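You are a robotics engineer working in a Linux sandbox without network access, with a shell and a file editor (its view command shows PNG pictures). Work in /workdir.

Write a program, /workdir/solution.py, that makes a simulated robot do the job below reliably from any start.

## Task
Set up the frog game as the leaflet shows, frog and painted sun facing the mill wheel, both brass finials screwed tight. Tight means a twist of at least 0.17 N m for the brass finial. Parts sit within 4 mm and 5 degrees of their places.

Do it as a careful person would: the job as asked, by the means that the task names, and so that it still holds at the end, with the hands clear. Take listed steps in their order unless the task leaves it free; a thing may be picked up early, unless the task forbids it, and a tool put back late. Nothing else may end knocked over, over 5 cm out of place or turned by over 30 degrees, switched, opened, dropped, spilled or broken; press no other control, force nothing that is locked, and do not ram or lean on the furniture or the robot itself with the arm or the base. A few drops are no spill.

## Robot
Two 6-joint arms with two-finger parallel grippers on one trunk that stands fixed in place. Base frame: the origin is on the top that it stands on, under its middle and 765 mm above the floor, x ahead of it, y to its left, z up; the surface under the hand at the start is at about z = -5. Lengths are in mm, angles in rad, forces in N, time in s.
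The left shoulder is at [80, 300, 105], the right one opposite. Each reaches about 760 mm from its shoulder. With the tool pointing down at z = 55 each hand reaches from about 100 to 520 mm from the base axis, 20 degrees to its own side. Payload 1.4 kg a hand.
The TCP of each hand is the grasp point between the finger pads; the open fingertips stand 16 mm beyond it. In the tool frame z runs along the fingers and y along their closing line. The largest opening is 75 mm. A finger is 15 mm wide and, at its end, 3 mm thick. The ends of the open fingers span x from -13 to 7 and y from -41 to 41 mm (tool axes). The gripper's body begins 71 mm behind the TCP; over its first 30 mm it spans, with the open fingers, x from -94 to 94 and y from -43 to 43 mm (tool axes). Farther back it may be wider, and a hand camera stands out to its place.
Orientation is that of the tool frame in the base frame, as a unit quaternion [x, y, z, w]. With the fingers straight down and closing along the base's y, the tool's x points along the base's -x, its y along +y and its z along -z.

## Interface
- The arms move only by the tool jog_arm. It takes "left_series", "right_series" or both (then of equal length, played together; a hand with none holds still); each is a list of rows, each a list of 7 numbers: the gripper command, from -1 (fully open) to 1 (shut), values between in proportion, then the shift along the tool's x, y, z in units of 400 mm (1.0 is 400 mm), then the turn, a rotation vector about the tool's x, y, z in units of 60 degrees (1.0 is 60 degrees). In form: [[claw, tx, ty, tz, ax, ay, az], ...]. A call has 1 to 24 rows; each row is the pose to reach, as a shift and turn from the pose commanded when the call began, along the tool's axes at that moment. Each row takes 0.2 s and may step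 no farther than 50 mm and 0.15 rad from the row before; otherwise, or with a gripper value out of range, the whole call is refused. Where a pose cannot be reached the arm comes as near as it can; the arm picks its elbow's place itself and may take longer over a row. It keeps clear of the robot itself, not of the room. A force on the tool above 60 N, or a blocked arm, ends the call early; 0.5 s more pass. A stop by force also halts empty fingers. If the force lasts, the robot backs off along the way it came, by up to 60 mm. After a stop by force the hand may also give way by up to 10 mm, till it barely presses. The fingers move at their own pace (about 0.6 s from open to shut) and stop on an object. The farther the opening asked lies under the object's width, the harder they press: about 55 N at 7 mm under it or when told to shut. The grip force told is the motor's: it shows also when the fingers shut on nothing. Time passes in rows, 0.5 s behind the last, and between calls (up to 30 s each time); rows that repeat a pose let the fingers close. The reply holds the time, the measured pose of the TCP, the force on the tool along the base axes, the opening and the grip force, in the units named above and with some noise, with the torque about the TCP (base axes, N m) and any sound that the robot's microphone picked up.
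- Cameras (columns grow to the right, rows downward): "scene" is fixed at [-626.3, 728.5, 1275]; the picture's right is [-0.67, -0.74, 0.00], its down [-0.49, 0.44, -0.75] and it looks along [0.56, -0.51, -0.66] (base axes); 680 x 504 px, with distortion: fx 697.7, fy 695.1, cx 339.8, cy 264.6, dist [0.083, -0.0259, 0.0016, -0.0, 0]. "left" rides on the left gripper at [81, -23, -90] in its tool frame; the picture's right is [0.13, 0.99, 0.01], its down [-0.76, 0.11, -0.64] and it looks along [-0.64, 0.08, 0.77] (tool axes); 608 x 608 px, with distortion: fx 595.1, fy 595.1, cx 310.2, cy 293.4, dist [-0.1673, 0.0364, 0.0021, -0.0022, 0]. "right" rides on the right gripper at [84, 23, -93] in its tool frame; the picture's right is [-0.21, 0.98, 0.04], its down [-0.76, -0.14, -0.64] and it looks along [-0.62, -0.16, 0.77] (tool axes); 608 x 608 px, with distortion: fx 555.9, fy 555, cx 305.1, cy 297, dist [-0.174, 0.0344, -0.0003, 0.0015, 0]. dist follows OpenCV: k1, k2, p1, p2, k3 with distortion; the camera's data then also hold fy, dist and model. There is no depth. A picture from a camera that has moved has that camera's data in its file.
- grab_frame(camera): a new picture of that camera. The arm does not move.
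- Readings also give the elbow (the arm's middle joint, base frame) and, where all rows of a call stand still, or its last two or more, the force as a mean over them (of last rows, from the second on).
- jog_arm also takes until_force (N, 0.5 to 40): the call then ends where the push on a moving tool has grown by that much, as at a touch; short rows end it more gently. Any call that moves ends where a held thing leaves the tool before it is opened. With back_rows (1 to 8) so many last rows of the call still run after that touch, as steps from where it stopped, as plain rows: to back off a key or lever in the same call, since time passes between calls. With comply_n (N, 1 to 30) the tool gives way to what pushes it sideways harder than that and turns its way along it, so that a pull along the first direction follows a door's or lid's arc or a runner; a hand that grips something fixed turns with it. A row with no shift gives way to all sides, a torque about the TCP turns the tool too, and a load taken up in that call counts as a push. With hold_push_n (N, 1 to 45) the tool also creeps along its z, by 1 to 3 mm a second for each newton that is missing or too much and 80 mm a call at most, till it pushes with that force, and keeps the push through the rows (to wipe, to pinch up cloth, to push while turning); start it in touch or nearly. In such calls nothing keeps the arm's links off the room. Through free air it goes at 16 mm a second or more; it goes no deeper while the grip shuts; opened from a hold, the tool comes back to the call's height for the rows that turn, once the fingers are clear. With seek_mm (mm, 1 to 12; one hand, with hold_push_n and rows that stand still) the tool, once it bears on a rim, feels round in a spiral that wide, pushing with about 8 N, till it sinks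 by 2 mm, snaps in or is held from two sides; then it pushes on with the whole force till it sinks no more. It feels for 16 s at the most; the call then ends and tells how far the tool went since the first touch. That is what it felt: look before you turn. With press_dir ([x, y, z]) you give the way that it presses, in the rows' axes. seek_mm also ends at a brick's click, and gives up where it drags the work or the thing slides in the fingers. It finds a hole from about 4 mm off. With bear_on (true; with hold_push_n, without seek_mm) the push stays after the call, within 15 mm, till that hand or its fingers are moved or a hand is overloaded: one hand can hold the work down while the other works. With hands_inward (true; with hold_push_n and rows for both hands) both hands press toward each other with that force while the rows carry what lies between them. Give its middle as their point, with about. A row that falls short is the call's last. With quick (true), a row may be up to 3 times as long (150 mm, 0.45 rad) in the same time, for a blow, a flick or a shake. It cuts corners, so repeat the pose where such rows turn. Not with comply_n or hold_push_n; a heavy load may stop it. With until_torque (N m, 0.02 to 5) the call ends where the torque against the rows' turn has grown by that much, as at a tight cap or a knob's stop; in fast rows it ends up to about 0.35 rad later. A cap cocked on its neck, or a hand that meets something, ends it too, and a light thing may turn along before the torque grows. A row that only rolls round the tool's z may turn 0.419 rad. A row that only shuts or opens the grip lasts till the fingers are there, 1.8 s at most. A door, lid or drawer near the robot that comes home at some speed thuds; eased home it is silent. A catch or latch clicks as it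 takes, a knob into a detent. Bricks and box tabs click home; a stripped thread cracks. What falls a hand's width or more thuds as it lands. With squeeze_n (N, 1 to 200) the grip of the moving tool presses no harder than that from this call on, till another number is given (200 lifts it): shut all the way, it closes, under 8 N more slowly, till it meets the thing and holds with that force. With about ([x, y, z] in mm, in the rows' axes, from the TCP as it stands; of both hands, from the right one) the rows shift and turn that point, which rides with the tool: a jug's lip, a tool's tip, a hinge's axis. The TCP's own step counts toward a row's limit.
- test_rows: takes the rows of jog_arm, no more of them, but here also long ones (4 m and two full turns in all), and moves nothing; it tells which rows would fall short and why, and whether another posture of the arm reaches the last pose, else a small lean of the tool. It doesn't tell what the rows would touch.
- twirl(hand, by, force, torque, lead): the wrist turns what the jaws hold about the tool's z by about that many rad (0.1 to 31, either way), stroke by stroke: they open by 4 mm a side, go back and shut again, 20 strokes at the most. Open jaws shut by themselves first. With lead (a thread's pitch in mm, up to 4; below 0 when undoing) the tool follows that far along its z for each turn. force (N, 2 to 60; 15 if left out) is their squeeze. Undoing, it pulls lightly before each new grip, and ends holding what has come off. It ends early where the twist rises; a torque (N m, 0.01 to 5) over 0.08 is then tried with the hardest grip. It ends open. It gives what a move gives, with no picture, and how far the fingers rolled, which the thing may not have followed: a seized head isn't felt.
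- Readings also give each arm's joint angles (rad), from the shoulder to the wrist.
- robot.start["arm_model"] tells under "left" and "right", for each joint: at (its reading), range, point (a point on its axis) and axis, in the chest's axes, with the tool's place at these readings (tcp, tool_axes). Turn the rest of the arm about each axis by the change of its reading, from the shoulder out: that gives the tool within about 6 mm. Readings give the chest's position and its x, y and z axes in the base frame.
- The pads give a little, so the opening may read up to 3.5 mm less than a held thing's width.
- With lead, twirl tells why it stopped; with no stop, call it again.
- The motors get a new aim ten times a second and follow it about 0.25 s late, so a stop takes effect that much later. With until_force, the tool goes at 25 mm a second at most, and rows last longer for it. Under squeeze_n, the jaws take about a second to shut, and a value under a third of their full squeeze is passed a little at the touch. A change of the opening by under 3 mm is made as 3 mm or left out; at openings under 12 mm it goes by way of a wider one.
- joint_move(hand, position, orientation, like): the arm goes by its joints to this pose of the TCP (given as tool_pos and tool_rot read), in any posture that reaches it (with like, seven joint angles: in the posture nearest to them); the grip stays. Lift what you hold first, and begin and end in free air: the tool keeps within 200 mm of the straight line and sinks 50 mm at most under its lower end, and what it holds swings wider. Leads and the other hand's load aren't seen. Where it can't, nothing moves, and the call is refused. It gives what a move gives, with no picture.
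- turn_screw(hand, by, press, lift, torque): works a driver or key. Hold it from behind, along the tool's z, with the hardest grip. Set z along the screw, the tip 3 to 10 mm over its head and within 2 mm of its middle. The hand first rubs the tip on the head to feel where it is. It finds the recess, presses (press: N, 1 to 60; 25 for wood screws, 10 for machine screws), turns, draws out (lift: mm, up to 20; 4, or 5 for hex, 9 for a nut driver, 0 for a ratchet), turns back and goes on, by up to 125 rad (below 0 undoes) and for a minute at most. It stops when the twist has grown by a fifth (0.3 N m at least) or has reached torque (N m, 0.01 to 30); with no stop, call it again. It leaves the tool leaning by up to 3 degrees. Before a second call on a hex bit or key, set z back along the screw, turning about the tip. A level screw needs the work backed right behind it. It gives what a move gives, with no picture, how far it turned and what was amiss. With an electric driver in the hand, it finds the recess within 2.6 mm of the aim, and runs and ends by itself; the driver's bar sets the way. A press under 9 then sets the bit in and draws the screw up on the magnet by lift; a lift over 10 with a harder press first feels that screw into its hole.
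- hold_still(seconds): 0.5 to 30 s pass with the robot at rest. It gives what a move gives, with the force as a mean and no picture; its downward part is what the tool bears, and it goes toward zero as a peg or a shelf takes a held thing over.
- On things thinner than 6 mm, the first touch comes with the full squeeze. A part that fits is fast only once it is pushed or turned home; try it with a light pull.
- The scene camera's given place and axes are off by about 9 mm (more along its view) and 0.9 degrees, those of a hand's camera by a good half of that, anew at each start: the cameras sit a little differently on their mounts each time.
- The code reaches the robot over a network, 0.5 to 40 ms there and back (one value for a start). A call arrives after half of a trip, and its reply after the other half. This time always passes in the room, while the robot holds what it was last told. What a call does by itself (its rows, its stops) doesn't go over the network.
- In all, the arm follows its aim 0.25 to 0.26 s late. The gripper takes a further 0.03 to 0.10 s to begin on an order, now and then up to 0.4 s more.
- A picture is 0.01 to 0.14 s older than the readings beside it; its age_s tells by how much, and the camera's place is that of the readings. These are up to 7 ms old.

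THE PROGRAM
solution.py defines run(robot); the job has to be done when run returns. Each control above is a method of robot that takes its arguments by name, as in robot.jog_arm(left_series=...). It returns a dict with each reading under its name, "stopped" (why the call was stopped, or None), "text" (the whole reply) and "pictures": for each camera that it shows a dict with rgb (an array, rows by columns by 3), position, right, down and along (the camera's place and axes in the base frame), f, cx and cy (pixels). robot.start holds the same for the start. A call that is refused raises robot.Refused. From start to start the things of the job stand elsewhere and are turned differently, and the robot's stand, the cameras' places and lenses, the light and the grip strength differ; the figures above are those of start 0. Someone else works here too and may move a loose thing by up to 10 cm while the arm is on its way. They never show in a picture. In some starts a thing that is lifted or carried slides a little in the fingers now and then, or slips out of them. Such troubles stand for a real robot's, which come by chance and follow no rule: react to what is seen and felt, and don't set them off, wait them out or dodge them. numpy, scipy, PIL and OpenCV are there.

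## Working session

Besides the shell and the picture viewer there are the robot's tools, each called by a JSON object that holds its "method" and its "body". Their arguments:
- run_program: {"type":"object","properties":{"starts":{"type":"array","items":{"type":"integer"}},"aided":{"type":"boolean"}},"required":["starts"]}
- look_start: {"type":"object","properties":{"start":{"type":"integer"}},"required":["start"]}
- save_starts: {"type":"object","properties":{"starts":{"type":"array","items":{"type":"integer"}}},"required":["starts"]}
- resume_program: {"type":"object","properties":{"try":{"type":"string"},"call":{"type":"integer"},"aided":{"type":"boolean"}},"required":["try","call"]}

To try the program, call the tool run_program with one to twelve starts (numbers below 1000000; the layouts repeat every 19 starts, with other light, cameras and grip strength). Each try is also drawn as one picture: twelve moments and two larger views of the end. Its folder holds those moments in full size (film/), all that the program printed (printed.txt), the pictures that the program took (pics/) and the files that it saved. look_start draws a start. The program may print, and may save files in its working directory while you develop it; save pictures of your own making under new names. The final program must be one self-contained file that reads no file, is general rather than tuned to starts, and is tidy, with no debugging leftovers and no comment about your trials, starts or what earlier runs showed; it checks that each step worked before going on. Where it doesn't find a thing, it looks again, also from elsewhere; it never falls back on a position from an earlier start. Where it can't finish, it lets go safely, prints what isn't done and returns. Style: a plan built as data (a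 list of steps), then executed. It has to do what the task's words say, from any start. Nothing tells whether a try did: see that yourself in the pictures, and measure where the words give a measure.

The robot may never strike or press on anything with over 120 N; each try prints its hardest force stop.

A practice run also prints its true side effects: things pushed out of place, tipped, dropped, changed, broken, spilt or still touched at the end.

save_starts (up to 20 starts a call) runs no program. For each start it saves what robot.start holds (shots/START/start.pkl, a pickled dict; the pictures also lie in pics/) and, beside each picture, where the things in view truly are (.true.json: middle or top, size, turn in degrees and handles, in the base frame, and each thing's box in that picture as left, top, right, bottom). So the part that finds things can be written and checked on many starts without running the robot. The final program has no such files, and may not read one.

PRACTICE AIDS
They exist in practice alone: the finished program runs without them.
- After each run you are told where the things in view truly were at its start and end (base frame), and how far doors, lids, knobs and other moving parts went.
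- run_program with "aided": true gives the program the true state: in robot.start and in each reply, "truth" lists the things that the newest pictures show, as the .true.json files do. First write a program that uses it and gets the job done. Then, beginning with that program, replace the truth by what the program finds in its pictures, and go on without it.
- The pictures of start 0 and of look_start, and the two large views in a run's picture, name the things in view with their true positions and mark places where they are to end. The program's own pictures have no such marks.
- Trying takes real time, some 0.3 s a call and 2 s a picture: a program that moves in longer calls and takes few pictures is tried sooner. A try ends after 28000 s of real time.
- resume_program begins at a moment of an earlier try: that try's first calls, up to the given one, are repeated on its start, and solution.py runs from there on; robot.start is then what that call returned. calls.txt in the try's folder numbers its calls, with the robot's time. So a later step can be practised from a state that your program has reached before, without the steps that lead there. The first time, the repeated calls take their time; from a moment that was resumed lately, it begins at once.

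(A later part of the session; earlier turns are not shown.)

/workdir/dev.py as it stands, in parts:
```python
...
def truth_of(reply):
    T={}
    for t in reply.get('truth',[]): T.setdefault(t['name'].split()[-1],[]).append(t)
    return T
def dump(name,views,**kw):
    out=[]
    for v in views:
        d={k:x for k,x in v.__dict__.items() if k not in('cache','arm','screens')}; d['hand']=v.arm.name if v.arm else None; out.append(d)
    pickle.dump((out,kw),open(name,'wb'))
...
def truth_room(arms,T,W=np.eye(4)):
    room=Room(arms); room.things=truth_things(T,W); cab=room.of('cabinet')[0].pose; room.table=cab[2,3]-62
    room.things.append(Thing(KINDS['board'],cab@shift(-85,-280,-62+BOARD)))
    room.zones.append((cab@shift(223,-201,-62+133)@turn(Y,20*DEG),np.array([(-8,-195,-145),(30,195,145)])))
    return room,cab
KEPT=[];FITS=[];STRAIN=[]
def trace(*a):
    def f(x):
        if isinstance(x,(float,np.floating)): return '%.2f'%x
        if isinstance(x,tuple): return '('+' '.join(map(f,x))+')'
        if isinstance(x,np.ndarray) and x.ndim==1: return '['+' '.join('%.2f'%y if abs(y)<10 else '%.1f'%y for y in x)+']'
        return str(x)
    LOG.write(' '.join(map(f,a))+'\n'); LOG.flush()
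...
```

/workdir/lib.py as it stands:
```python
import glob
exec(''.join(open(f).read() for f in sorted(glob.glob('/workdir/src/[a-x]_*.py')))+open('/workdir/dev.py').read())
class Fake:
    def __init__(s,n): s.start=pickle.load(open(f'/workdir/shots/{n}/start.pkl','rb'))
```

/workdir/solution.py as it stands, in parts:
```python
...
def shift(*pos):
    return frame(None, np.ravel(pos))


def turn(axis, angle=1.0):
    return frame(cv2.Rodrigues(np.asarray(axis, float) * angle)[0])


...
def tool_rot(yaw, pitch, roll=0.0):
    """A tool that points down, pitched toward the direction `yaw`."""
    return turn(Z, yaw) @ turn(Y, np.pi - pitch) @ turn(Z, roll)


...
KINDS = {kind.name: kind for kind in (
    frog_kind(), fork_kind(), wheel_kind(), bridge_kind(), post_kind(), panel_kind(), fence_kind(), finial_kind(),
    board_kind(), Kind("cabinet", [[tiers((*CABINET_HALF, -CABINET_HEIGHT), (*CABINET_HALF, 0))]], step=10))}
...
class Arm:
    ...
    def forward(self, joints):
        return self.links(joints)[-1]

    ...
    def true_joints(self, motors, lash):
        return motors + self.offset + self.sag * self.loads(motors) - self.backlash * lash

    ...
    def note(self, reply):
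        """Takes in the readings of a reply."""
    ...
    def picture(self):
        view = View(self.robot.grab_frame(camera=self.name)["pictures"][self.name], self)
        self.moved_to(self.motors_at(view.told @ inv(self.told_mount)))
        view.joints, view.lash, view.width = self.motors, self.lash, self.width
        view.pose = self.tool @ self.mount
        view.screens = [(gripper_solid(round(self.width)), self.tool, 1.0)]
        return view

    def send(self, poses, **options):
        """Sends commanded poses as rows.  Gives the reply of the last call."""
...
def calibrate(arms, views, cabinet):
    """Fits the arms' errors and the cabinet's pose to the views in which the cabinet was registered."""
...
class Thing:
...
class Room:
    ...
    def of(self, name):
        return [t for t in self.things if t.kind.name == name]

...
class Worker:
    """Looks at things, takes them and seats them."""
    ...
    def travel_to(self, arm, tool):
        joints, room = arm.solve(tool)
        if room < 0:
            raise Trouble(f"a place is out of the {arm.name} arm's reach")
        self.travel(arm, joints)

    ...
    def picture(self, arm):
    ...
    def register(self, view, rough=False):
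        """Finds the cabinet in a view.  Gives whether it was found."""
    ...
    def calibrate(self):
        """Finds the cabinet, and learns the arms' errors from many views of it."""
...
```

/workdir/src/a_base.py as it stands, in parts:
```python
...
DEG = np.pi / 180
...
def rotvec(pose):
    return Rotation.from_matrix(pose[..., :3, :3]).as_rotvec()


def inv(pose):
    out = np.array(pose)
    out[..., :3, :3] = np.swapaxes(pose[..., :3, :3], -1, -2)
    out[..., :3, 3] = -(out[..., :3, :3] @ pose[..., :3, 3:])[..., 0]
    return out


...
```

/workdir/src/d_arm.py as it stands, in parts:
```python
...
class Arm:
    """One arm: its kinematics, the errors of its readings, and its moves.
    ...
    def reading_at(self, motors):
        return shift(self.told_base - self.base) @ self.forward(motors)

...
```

View /workdir/start0/pics/000_scene.png

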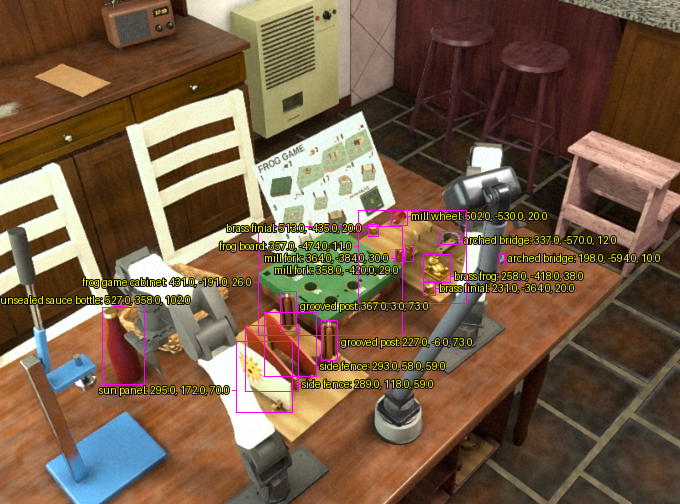

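```bash
cd /workdir; ls runs runs/012_start5 runs/012_start5/film; cat runs/012_start5/log.txt | grep -v settle | grep -v register | cut -c1-220 | head -120; cat t8.py; cat tr.py
```

```text
runs:
002_start1
003_start0
005_start0
006_start17
007_start17
008_start0
008_start15
008_start7
009_start2
010_start0
010_start8
011_start5
012_start5
013_start5

runs/012_start5:
calls.txt
film
film.png
log.txt
pics
printed.txt
solution.py
views.pkl

runs/012_start5/film:
00_0s.png
01_28s.png
02_52s.png
03_79s.png
04_109s.png
05_143s.png
06_170s.png
07_220s.png
08_280s.png
09_354s.png
10_437s.png
11_524s.png
fingers left 0.83 [-2.51 3.99 -3.05] [0.33 -0.36 0.03]
fingers right 0.68 [-7.13 -2.05 8.09] [-0.04 0.07 -0.22]
calibrated 23 [0.30 0.88 0.66 1.13 0.86 0.30 1.06 0.85 1.04 0.90 0.72 0.71 1.67 0.43 0.31 0.61 0.48 0.47 1.09 0.24 0.32 0.37 0.69]
([-0.37 -0.18 -0.02 -0.06 1.04 3.02] [-0.00 0.00 0.04 -0.01 -0.45 0.53] [0.11 0.04 0.02 0.01 0.02 0.04] [0.57 -0.25 0.23] [6.31 -0.13 0.11]) ([0.15 0.59 -0.74 -3.02 0.93 -1.07] [-0.00 0.02 -0.06 0.45 0.88 0.69] [0.13 0.0
===== frog 113.46
examine frog 0.50 1254.28 (2.75 0.02) [0.68 -0.66 0.54 -3.84 1.49 -1.14]
take frog 44 0.54 376.84 [1.75 1.34 -0.94]
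  shut 45.60 [-0.21 0.03 1.41] [0.22 -0.01 0.05]
  lifted 45.60 [0.25 -0.44 -0.33 0.17 -0.04 0.00] [0.00 1.50 -3.10] [-0.01 -0.05 0.04]
  load frog 0.53 621.93 [-0.81 0.40 1.00] [-0.64 1.31 0.08] [-0.02 -0.11 0.08 -0.06]
  load frog 0.54 586.43 [0.05 0.00 -0.03] [-0.24 0.62 -0.12] [-0.09 -0.16 0.10 -0.04]
  hover [0.63 -1.19 15.6] [0.35 0.77 0.04]
  down 3 [-0.06 -0.20 13.1] [-0.07 -0.88 0.17] [5.60 0.60 8.80] [0.06 -0.07 -0.01] [0.08 0.97 1.63 -2.25 -0.09 0.44] 
  down 10 [-1.31 -0.24 4.01] [-0.30 -0.69 0.17] [2.20 0.70 7.10] [0.04 0.08 0.00] [-0.08 0.98 1.07 -2.00 -0.32 -0.04] 
  down 20 [-1.14 -0.16 2.91] [-0.04 -1.58 0.11] [-0.40 -0.50 9.70] [0.04 0.10 0.01] [-0.10 2.41 1.33 -2.56 -0.35 -0.05] 
===== fork 176.05
examine fork 0.70 356.06 (2.86 0.01) [0.36 -1.19 -0.29 1.20 -1.28 1.49]
take fork 12 0.64 120.12 [0.04 -0.68 0.40]
  shut 11.60 [-0.34 0.23 0.70] [-0.03 -0.22 0.18]
  lifted 11.60 [-0.13 -0.16 -0.26 0.04 -0.22 -0.27] [-0.50 0.30 -2.20] [0.02 -0.01 -0.02]
  load fork 0.79 179.22 [-1.78 0.24 0.13] [0.22 -0.96 -0.20] [0.07 -0.05 0.01 0.04]
  load fork 0.74 178.04 [-0.01 0.00 0.04] [-0.08 0.08 0.01] [0.04 -0.14 0.03 0.06]
  hover [-0.76 -0.13 16.4] [-0.03 0.18 0.14]
  down 3 [0.24 -0.29 -0.09] [0.37 -0.26 -0.25] [2.50 1.50 4.40] [-0.02 0.02 0.00] [0.11 0.30 0.40 -0.52 0.01 -0.44] 
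===== fork 230.41
TROUBLE the right arm finds no place to look from
===== wheel 230.46
examine wheel 0.69 868.27 (1.70 0.02) [-0.11 1.13 0.68 0.37 0.38 -0.23]
take wheel 31 0.77 268.75 [-0.12 0.60 0.27]
  shut 29.40 [-0.01 -0.24 1.11] [-0.14 -0.13 0.04]
  lifted 29.20 [0.03 -0.08 -0.15 0.10 -0.08 -0.18] [3.70 -2.70 0.30] [0.02 0.04 0.01]
  load wheel 0.70 350.45 [-0.51 0.23 -0.53] [-0.19 0.01 0.11] [0.11 -0.05 0.02 -0.01]
  load wheel 0.66 351.10 [0.09 0.02 -0.02] [-0.12 0.49 0.10] [0.19 -0.12 0.05 0.03]
  hover [4.13 1.00 15.6] [-0.59 0.15 -0.16]
  down 3 [0.63 0.51 -1.03] [0.15 -0.59 -0.33] [0.60 -0.60 3.00] [0.01 0.09 0.06] [-0.12 0.33 -0.07 0.01 -0.11 -0.47] 
===== bridge 281.79
examine bridge 0.73 630.46 (4.47 0.02) [-2.05 2.29 -1.90 1.43 -1.69 1.30]
take bridge 16 0.67 181.32 [-1.57 0.67 0.79]
  shut 15.10 [0.52 0.30 -0.22] [-0.02 0.24 -0.03]
  lifted 15.10 [-0.01 0.11 -0.59 0.38 0.24 -0.04] [-1.20 3.10 -3.60] [-0.06 -0.01 0.05]
  load bridge 0.76 278.75 [-0.10 0.11 -0.37] [0.08 -1.06 0.25] [-0.09 0.03 -0.07 0.00]
  load bridge 0.82 260.68 [-0.31 0.04 0.09] [0.18 0.14 -0.33] [0.16 -0.03 0.10 -0.00]
  hover [0.17 1.00 15.3] [-0.34 -0.19 0.43]
  down 3 [-1.61 -0.17 11.8] [-0.93 -0.78 -0.22] [-2.90 -1.30 6.80] [-0.21 0.15 0.01] [0.16 2.10 0.96 -1.32 0.11 0.09] 
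  down 10 [-0.52 -0.37 11.1] [-1.08 -1.12 -0.31] [0.90 -0.30 13.1] [-0.12 0.16 -0.01] [0.16 2.54 1.95 -2.30 0.35 -0.43] 
  down 20 [-0.50 -1.13 10.6] [-1.99 -1.51 -0.70] [-4.70 -2.90 14.3] [-0.35 0.16 0.01] [-0.02 3.79 2.52 -3.02 -0.09 -0.74] 
===== bridge 350.95
examine bridge 0.70 779.35 (4.85 0.02) [-2.06 0.45 -1.23 2.04 2.25 -0.24]
take bridge 58 0.81 135.77 [-1.07 0.05 1.20]
  shut 57.10 [-0.95 -0.13 0.20] [0.01 -0.10 0.26]
  lifted 57.10 [0.01 -0.00 -0.67 0.47 0.14 -0.06] [1.20 0.10 -2.10] [-0.06 0.00 -0.02]
  load bridge 0.81 135.93 [-1.23 0.03 0.60] [0.44 -0.29 0.04] [-0.01 0.01]
  set down [-2.10 4.76 -2.86] [-0.26 0.19 1.28 -1.42 -1.20 0.31]
examine bridge 0.72 784.88 (1.67 0.02) [2.16 1.49 -1.03 0.70 -4.89 1.54]
take bridge 58 0.80 280.41 [-1.28 -0.98 -0.44]
  shut 57.00 [1.30 -1.98 -3.55] [0.27 -0.23 -0.57]
  lifted 57.00 [-0.09 -0.27 -0.15 0.42 0.13 -0.20] [-0.50 0.60 -1.20] [-0.01 -0.02 0.00]
  load bridge 0.75 313.49 [-0.87 0.06 0.93] [-0.52 -1.04 -0.04] [0.02 0.04 -0.01 0.00]
  load bridge 0.78 308.46 [-0.06 -0.02 0.05] [-0.07 0.04 0.03] [-0.01 0.04 -0.01 0.00]
  hover [0.04 -0.39 15.7] [-0.20 0.15 -0.12]
  down 3 [-0.29 -10.8 12.1] [-3.16 -0.37 0.07] [-0.20 -0.10 4.10] [-0.02 0.05 -0.01] [0.29 0.53 0.79 1.60 -0.10 0.41] 
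  down 10 [-1.76 -16.9 11.7] [-5.13 -0.11 -0.48] [-0.70 0.30 5.30] [-0.07 0.05 0.02] [-0.04 0.94 0.81 3.20 -0.69 0.63] 
  down 20 [-1.06 -23.6 11.2] [-7.02 -0.13 -0.21] [-1.90 0.70 4.60] [-0.09 0.00 -0.08] [0.47 1.26 1.47 4.14 -0.56 1.01] 
===== post 467.45
examine post 0.80 1884.41 (2.48 0.01) [1.00 1.52 0.58 0.24 0.78 2.26]
take post 26 0.63 638.64 [-1.18 -0.78 0.59]
  shut 25.20 [-0.23 -0.65 0.50] [0.04 -0.27 -0.05]
  lifted 25.20 [-0.17 -0.10 -0.20 -0.23 0.03 0.10] [-2.80 -2.70 -4.60] [0.06 -0.06 0.06]
  load post 0.80 949.70 [0.65 -0.30 1.79] [1.13 0.73 1.61] [-0.20 0.00 0.00 -0.04]
  load post 0.81 1014.80 [0.18 -0.02 -0.03] [0.23 -0.02 0.28] [-0.19 0.19 -0.08 -0.08]
  hover [-1.00 0.05 29.1] [0.31 0.09 -0.49]
  down 3 [-0.47 -0.63 25.1] [-1.85 -0.70 0.33] [0.00 0.70 8.00] [-0.09 0.39 -0.12] [0.02 2.08 1.34 -1.60 -0.33 0.19] 
  down 10 [-2.12 -1.66 24.5] [-2.58 -0.57 -0.01] [-1.40 0.40 9.70] [-0.17 0.37 -0.14] [-0.34 3.12 1.36 -1.72 -0.68 0.28] 
  down 20 [-1.67 -3.86 23.9] [-3.80 -0.86 0.04] [-3.30 -0.10 11.1] [-0.16 0.48 -0.11] [-0.21 4.22 1.10 -1.29 -1.06 0.49] 
===== post 555.89
examine post 0.83 1644.12 (1.26 0.01) [2.34 0.73 0.88 1.60 0.89 0.24]
take post 26 0.79 653.86 [-2.30 -1.41 1.38]
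  shut 25.30 [-1.62 -0.41 0.66] [-0.02 0.11 0.28]
  lifted 25.30 [-0.03 0.05 -0.22 -0.16 0.12 -0.26] [3.10 3.80 0.70] [0.01 -0.03 0.02]
  load post 0.79 1000.93 [1.78 -0.02 -1.13] [-0.59 -0.76 -0.28] [0.13 0.21 -0.06 0.18]
  load post 0.81 1005.39 [-0.42 -0.06 0.47] [-0.12 0.09 0.06] [-0.16 0.22 -0.14 -0.03]
  hover [0.33 -0.03 31.1] [0.08 0.38 0.25]
  down 3 [7.39 0.68 26.6] [0.08 -3.75 0.27] [0.70 0.50 7.80] [0.03 0.43 -0.06] [0.05 2.52 0.76 -0.22 0.17 -0.09] 
  down 10 [10.0 0.09 25.9] [0.22 -4.61 0.36] [-3.70 0.80 9.40] [0.12 0.40 0.04] [0.12 3.24 1.10 -0.15 0.58 0.03] 
  down 20 [16.6 0.76 25.4] [0.40 -6.31 0.36] [-6.10 0.80 8.30] [0.14 0.49 0.07] [0.10 3.78 1.56 0.55 0.82 -0.48] 
from lib import *
import sys
for s in map(int,sys.argv[1:]):
    F=Fake(s); R,L=Arm(F,'right'),Arm(F,'left'); room,cab=truth_room([R,L],saved_truth(s)); out=[]; t0=time.time()
    for name,seat in SEATS:
        c=[t for t in room.of(name) if t.seat is None]
        if not c: continue
        th=c[0]; K=th.kind; goals=np.array([cab@seat@t for t in K.twins]); txt=name[:3]+':'
        try:
            for hop in range(4):
                g,P,done=room.next_grip(R,th,goals,K.depth+8)
                a=np.arccos(-(th.pose@K.grips[g])[2,2])/DEG; b=np.arccos(-(P@K.grips[g])[2,2])/DEG
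                txt+='%d[%.0f/%.0f]'%(K.widths[g],a,b); th.pose=P
                if done: break
        except Trouble as e: txt+='XX'+('pick' if 'where' in str(e) else 'goal')
        th.pose=goals[0]; th.seat=seat; out.append(txt)
    print(s,' '.join(out),'%.0fs'%(time.time()-t0))
import json,sys
for s in sys.argv[1:]:
    T={}
    for c in ('scene','left','right'):
        for t in json.load(open(f'shots/{s}/pics/000_{c}.true.json'))['things']:
            T[(t['name'],tuple(t['centre']))]=t
    print(s,'; '.join('%s(%d,%d,%d y%d t%d)'%(t['name'].split()[-1],*t['centre'],t.get('yaw',0),t.get('tilt',0)) for k,t in sorted(T.items())))
```

```bash
cd /workdir; cat runs/013_start5/printed.txt | head -30 | cut -c1-200; python3 -c "
import pickle,numpy as np
np.set_printoptions(precision=2,suppress=True,linewidth=200)
rec=pickle.load(open('runs/013_start5/rec.pkl','rb')); D=np.pi/180
q0=rec[0][1]
for r in rec[:58]: print(r[0][:9].ljust(9),'%.1f'%((r[1]-q0)[0]/D),(r[2]-q0)/D,r[6],'%.1f'%r[8])
"; tail -5 runs/013_start5/calls.txt | cut -c1-300; ls runs/013_start5/pics | head
```

```text
time_s: 3.6
left_tool_pos: [398.7, 296.8, 117.3]
left_tool_rot: [0.0, 1.0, -0.002, -0.009]
left_wrist_force: [0.0, -1.4, -0.7]
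left_ft_torque: [-0.01, 0.0, 0.01]
left_width: 75.0
left_gripper_force: 0.1
left_joint angles: [0.007, 0.45, 0.0, 1.304, 1.403, 1.567, 0.007]
left_elbow: [194.9, 299.1, 343.0]
right_tool_pos: [299.4, -348.7, 170.2]
right_tool_rot: [0.001, 0.989, 0.0, 0.15]
right_wrist_force: [-0.8, 1.1, -0.5]
right_ft_torque: [-0.03, 0.02, -0.01]
right_width: 75.0
right_gripper_force: 0.2
right_joint angles: [-0.206, -0.197, 0.0, 1.813, 1.23, 1.511, -0.195]
right_elbow: [29.0, -293.9, 364.0]
right joints allow a turn about the tool's z of: [2.443, -1.92]
chest position: [-0.2, -0.3, 105.0]
chest axes: [[1.0, 0.0, 0.0], [0.0, 1.0, 0.0], [0.0, 0.0, 1.0]]
[[   0.2     0.55    0.81  194.2 ]
 [   0.98   -0.11   -0.17 -332.9 ]
 [  -0.01    0.83   -0.56  232.2 ]] [0. 0. 0. 0. 0. 0.]
time_s: 71.7
left_tool_pos: [398.7, 296.8, 117.3]
left_tool_rot: [0.0, 1.0, -0.002, -0.009]
left_wrist_force: [0.0, -0.4, 0.6]
left_ft_torque: [0.02, 0.05, 0.01]
left_width: 75.0
left_gripper_force: 0.1
at        0.0 [ 0.26 -0.23  0.15  0.01  0.08  0.37] [-0.8  1.1 -0.5] 3.6
hold      0.0 [ 0.26 -0.23  0.15  0.01  0.08  0.37] [-0.4  0.9 -1. ] 4.4
hold      0.0 [ 0.26 -0.23  0.15  0.01  0.08  0.37] [-0.5  1.1 -1.1] 5.1
hold      0.0 [ 0.26 -0.23  0.15  0.01  0.08  0.37] [-0.1  0.6 -1. ] 5.8
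hold      0.0 [ 0.26 -0.23  0.15  0.01  0.08  0.37] [ 0.3  0.9 -0.5] 6.5
sweep     0.1 [0.35 0.11 0.15 0.1  0.19 0.43] [-4.4  1.2 -4.5] 7.3
sweep     0.2 [0.07 0.22 0.05 0.24 0.04 0.28] [-0.2  0.7 -0.3] 8.0
sweep     0.3 [0.13 0.21 0.34 0.09 0.07 0.22] [-0.2  0.  -0.4] 8.7
sweep     0.4 [0.15 0.18 0.39 0.07 0.08 0.24] [-0.3 -0.3  1.4] 9.4
sweep     0.5 [0.37 0.36 0.47 0.31 0.47 0.38] [-4.   0.9 -4.2] 10.2
sweep     0.6 [0.34 0.47 0.45 0.45 0.53 0.46] [-1.1  1.1 -1.2] 10.9
sweep     0.7 [0.51 0.58 0.61 0.54 0.49 0.39] [-4.   0.3 -2.3] 11.6
sweep     0.8 [0.33 0.69 0.7  0.7  0.42 0.33] [-0.9  0.2  0. ] 12.3
sweep     0.7 [0.33 0.67 0.71 0.71 0.42 0.32] [ 1.  -0.5  0.3] 13.1
sweep     0.6 [0.4  0.8  0.49 0.79 0.44 0.4 ] [-0.4 -0.1 -0.9] 13.8
sweep     0.5 [0.31 0.7  0.52 0.61 0.51 0.53] [-3.8  2.1 -3.7] 14.5
sweep     0.4 [0.41 0.76 0.3  0.66 0.5  0.52] [-0.5 -0.6  0. ] 15.2
sweep     0.3 [0.23 0.44 0.3  0.31 0.33 0.5 ] [-0.8  0.9 -2.6] 16.2
sweep     0.2 [0.2  0.38 0.3  0.4  0.18 0.26] [-0.8  0.3 -0.6] 16.9
sweep     0.1 [ 0.48  0.31 -0.15  0.42  0.36  0.29] [ 3.9 -2.2  3.5] 17.6
sweep     0.0 [-0.    0.   -0.03  0.13 -0.21  0.02] [-2.4  0.4 -3.3] 18.4
sweep     -0.1 [-0.01  0.01 -0.1   0.05 -0.13  0.01] [ 0.4 -0.4  0.4] 19.1
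sweep     -0.2 [-0.03 -0.01 -0.23  0.08 -0.17 -0.11] [ 3.4 -1.6  2.1] 19.9
sweep     -0.3 [-0.24 -0.17 -0.32 -0.12 -0.2  -0.19] [ 0.2 -0.5  0.6] 20.6
sweep     -0.4 [-0.41 -0.23 -0.33 -0.11 -0.48 -0.2 ] [ 0.1  0.1 -0.6] 21.4
sweep     -0.5 [-0.45 -0.6  -0.3  -0.61 -0.42 -0.1 ] [-1.9  1.1 -2.3] 22.1
sweep     -0.6 [-0.42 -0.65 -0.58 -0.65 -0.43 -0.41] [ 4.8 -0.6  3.6] 22.8
sweep     -0.7 [-0.53 -0.57 -0.71 -0.59 -0.46 -0.51] [-1.1  1.  -0.8] 23.5
sweep     -0.8 [-1.   -0.66 -0.74 -0.73 -0.87 -0.67] [0.6 0.4 1.1] 24.2
sweep     -0.7 [-0.96 -0.73 -0.71 -0.69 -0.87 -0.74] [-3.2  1.1 -3.2] 25.0
sweep     -0.6 [-0.95 -0.72 -0.4  -0.66 -0.91 -0.74] [-1.7  0.4 -2.1] 25.7
sweep     -0.5 [-0.74 -0.7  -0.37 -0.76 -0.71 -0.44] [ 0.8 -0.3  2.2] 26.4
sweep     -0.4 [-0.52 -0.54 -0.39 -0.46 -0.47 -0.51] [-0.8 -0.1  0.8] 27.1
sweep     -0.3 [-0.51 -0.46 -0.43 -0.37 -0.56 -0.5 ] [0.1 0.  0. ] 27.9
sweep     -0.2 [-0.44 -0.56  0.12 -0.49 -0.46 -0.45] [-3.3 -1.2 -3. ] 28.6
sweep     -0.1 [-0.42 -0.31 -0.08 -0.14 -0.61 -0.43] [ 0.6 -0.6  0.3] 29.3
sweep     0.0 [-0.07 -0.1  -0.11  0.04 -0.11 -0.39] [-0.1 -1.1  0.4] 30.1
from+0.5  0.0 [-0.27  0.    0.23  0.24 -0.33 -0.24] [3.5 0.9 0.6] 31.6
from-0.5  0.0 [-0.28  0.09 -0.18  0.05 -0.09 -0.26] [ 3.7 -1.   2.7] 33.1
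from+0.5  0.0 [-0.05  0.23  0.15  0.41 -0.08 -0.06] [-0.3  0.1 -1.4] 34.4
from-0.5  0.0 [-0.32 -0.55  0.18 -0.35 -0.25 -0.26] [ 0.2 -0.1  3.3] 35.8
from+1.0  0.0 [0.38 0.34 0.13 0.11 0.36 0.43] [ 0.1  0.5 -0.3] 37.1
from-1.0  0.0 [-0.5  -0.12  0.02 -0.23 -0.45 -0.42] [-2.1  0.2 -2.7] 38.4
from+1.0  0.0 [ 0.13 -0.01  0.36 -0.22  0.2   0.21] [ 1.1 -0.4  0.7] 39.7
from-1.0  0.0 [-0.35 -0.33 -0.15 -0.14 -0.2  -0.07] [-3.   1.6 -2. ] 41.1
from+2.0  0.0 [ 0.   -0.06  0.25  0.09  0.06 -0.02] [-3.4  0.  -4. ] 42.4
from-2.0  0.0 [-0.04 -0.34 -0.25  0.05 -0.04 -0.25] [-3.4 -0.3 -4. ] 43.7
from+2.0  0.0 [ 0.04 -0.02  0.18  0.25 -0.02  0.03] [-1.4  0.7 -2.3] 45.0
from-2.0  0.0 [-0.3  -0.22 -0.41  0.21 -0.09 -0.5 ] [ 1.6 -2.2  3.2] 46.4
dither0.3 0.0 [-0.27  0.08  0.04 -0.   -0.29 -0.24] [ 1.2 -0.1  0.8] 48.9
dither0.3 0.0 [-0.25 -0.04  0.04 -0.02 -0.18 -0.11] [-0.4 -0.4  0.5] 51.4
dither0.3 0.0 [ 0.11 -0.02  0.15 -0.08  0.02 -0.02] [ 0.7 -1.  -1.5] 53.9
dither0.5 0.0 [ 0.02 -0.01  0.05 -0.01  0.11 -0.12] [1.2 0.5 0.2] 56.5
dither0.5 0.0 [-0.13 -0.05  0.06  0.08 -0.14 -0.11] [-0.7 -0.8 -0.6] 59.0
dither0.5 0.0 [ 0.04 -0.01  0.14 -0.09  0.04  0.15] [-0.5  0.   0. ] 61.5
dither0.8 0.0 [-0.03 -0.06  0.09  0.02  0.02  0.09] [ 0.7 -0.8  0.4] 64.0
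dither0.8 0.0 [-0.05  0.08 -0.01  0.07  0.13 -0.07] [2.2 0.4 1.8] 66.6
dither0.8 0.0 [-0.03  0.05 -0.02 -0.2  -0.12  0.23] [-4.   0.6 -4.4] 69.1
117 126.4 s jog_arm
118 128.9 s jog_arm
119 131.5 s jog_arm
120 134.0 s jog_arm
121 136.5 s jog_arm
000_left.json
000_left.png
000_right.json
000_right.png
000_scene.json
000_scene.png
004_right.json
004_right.png
077_right.json
077_right.png
```

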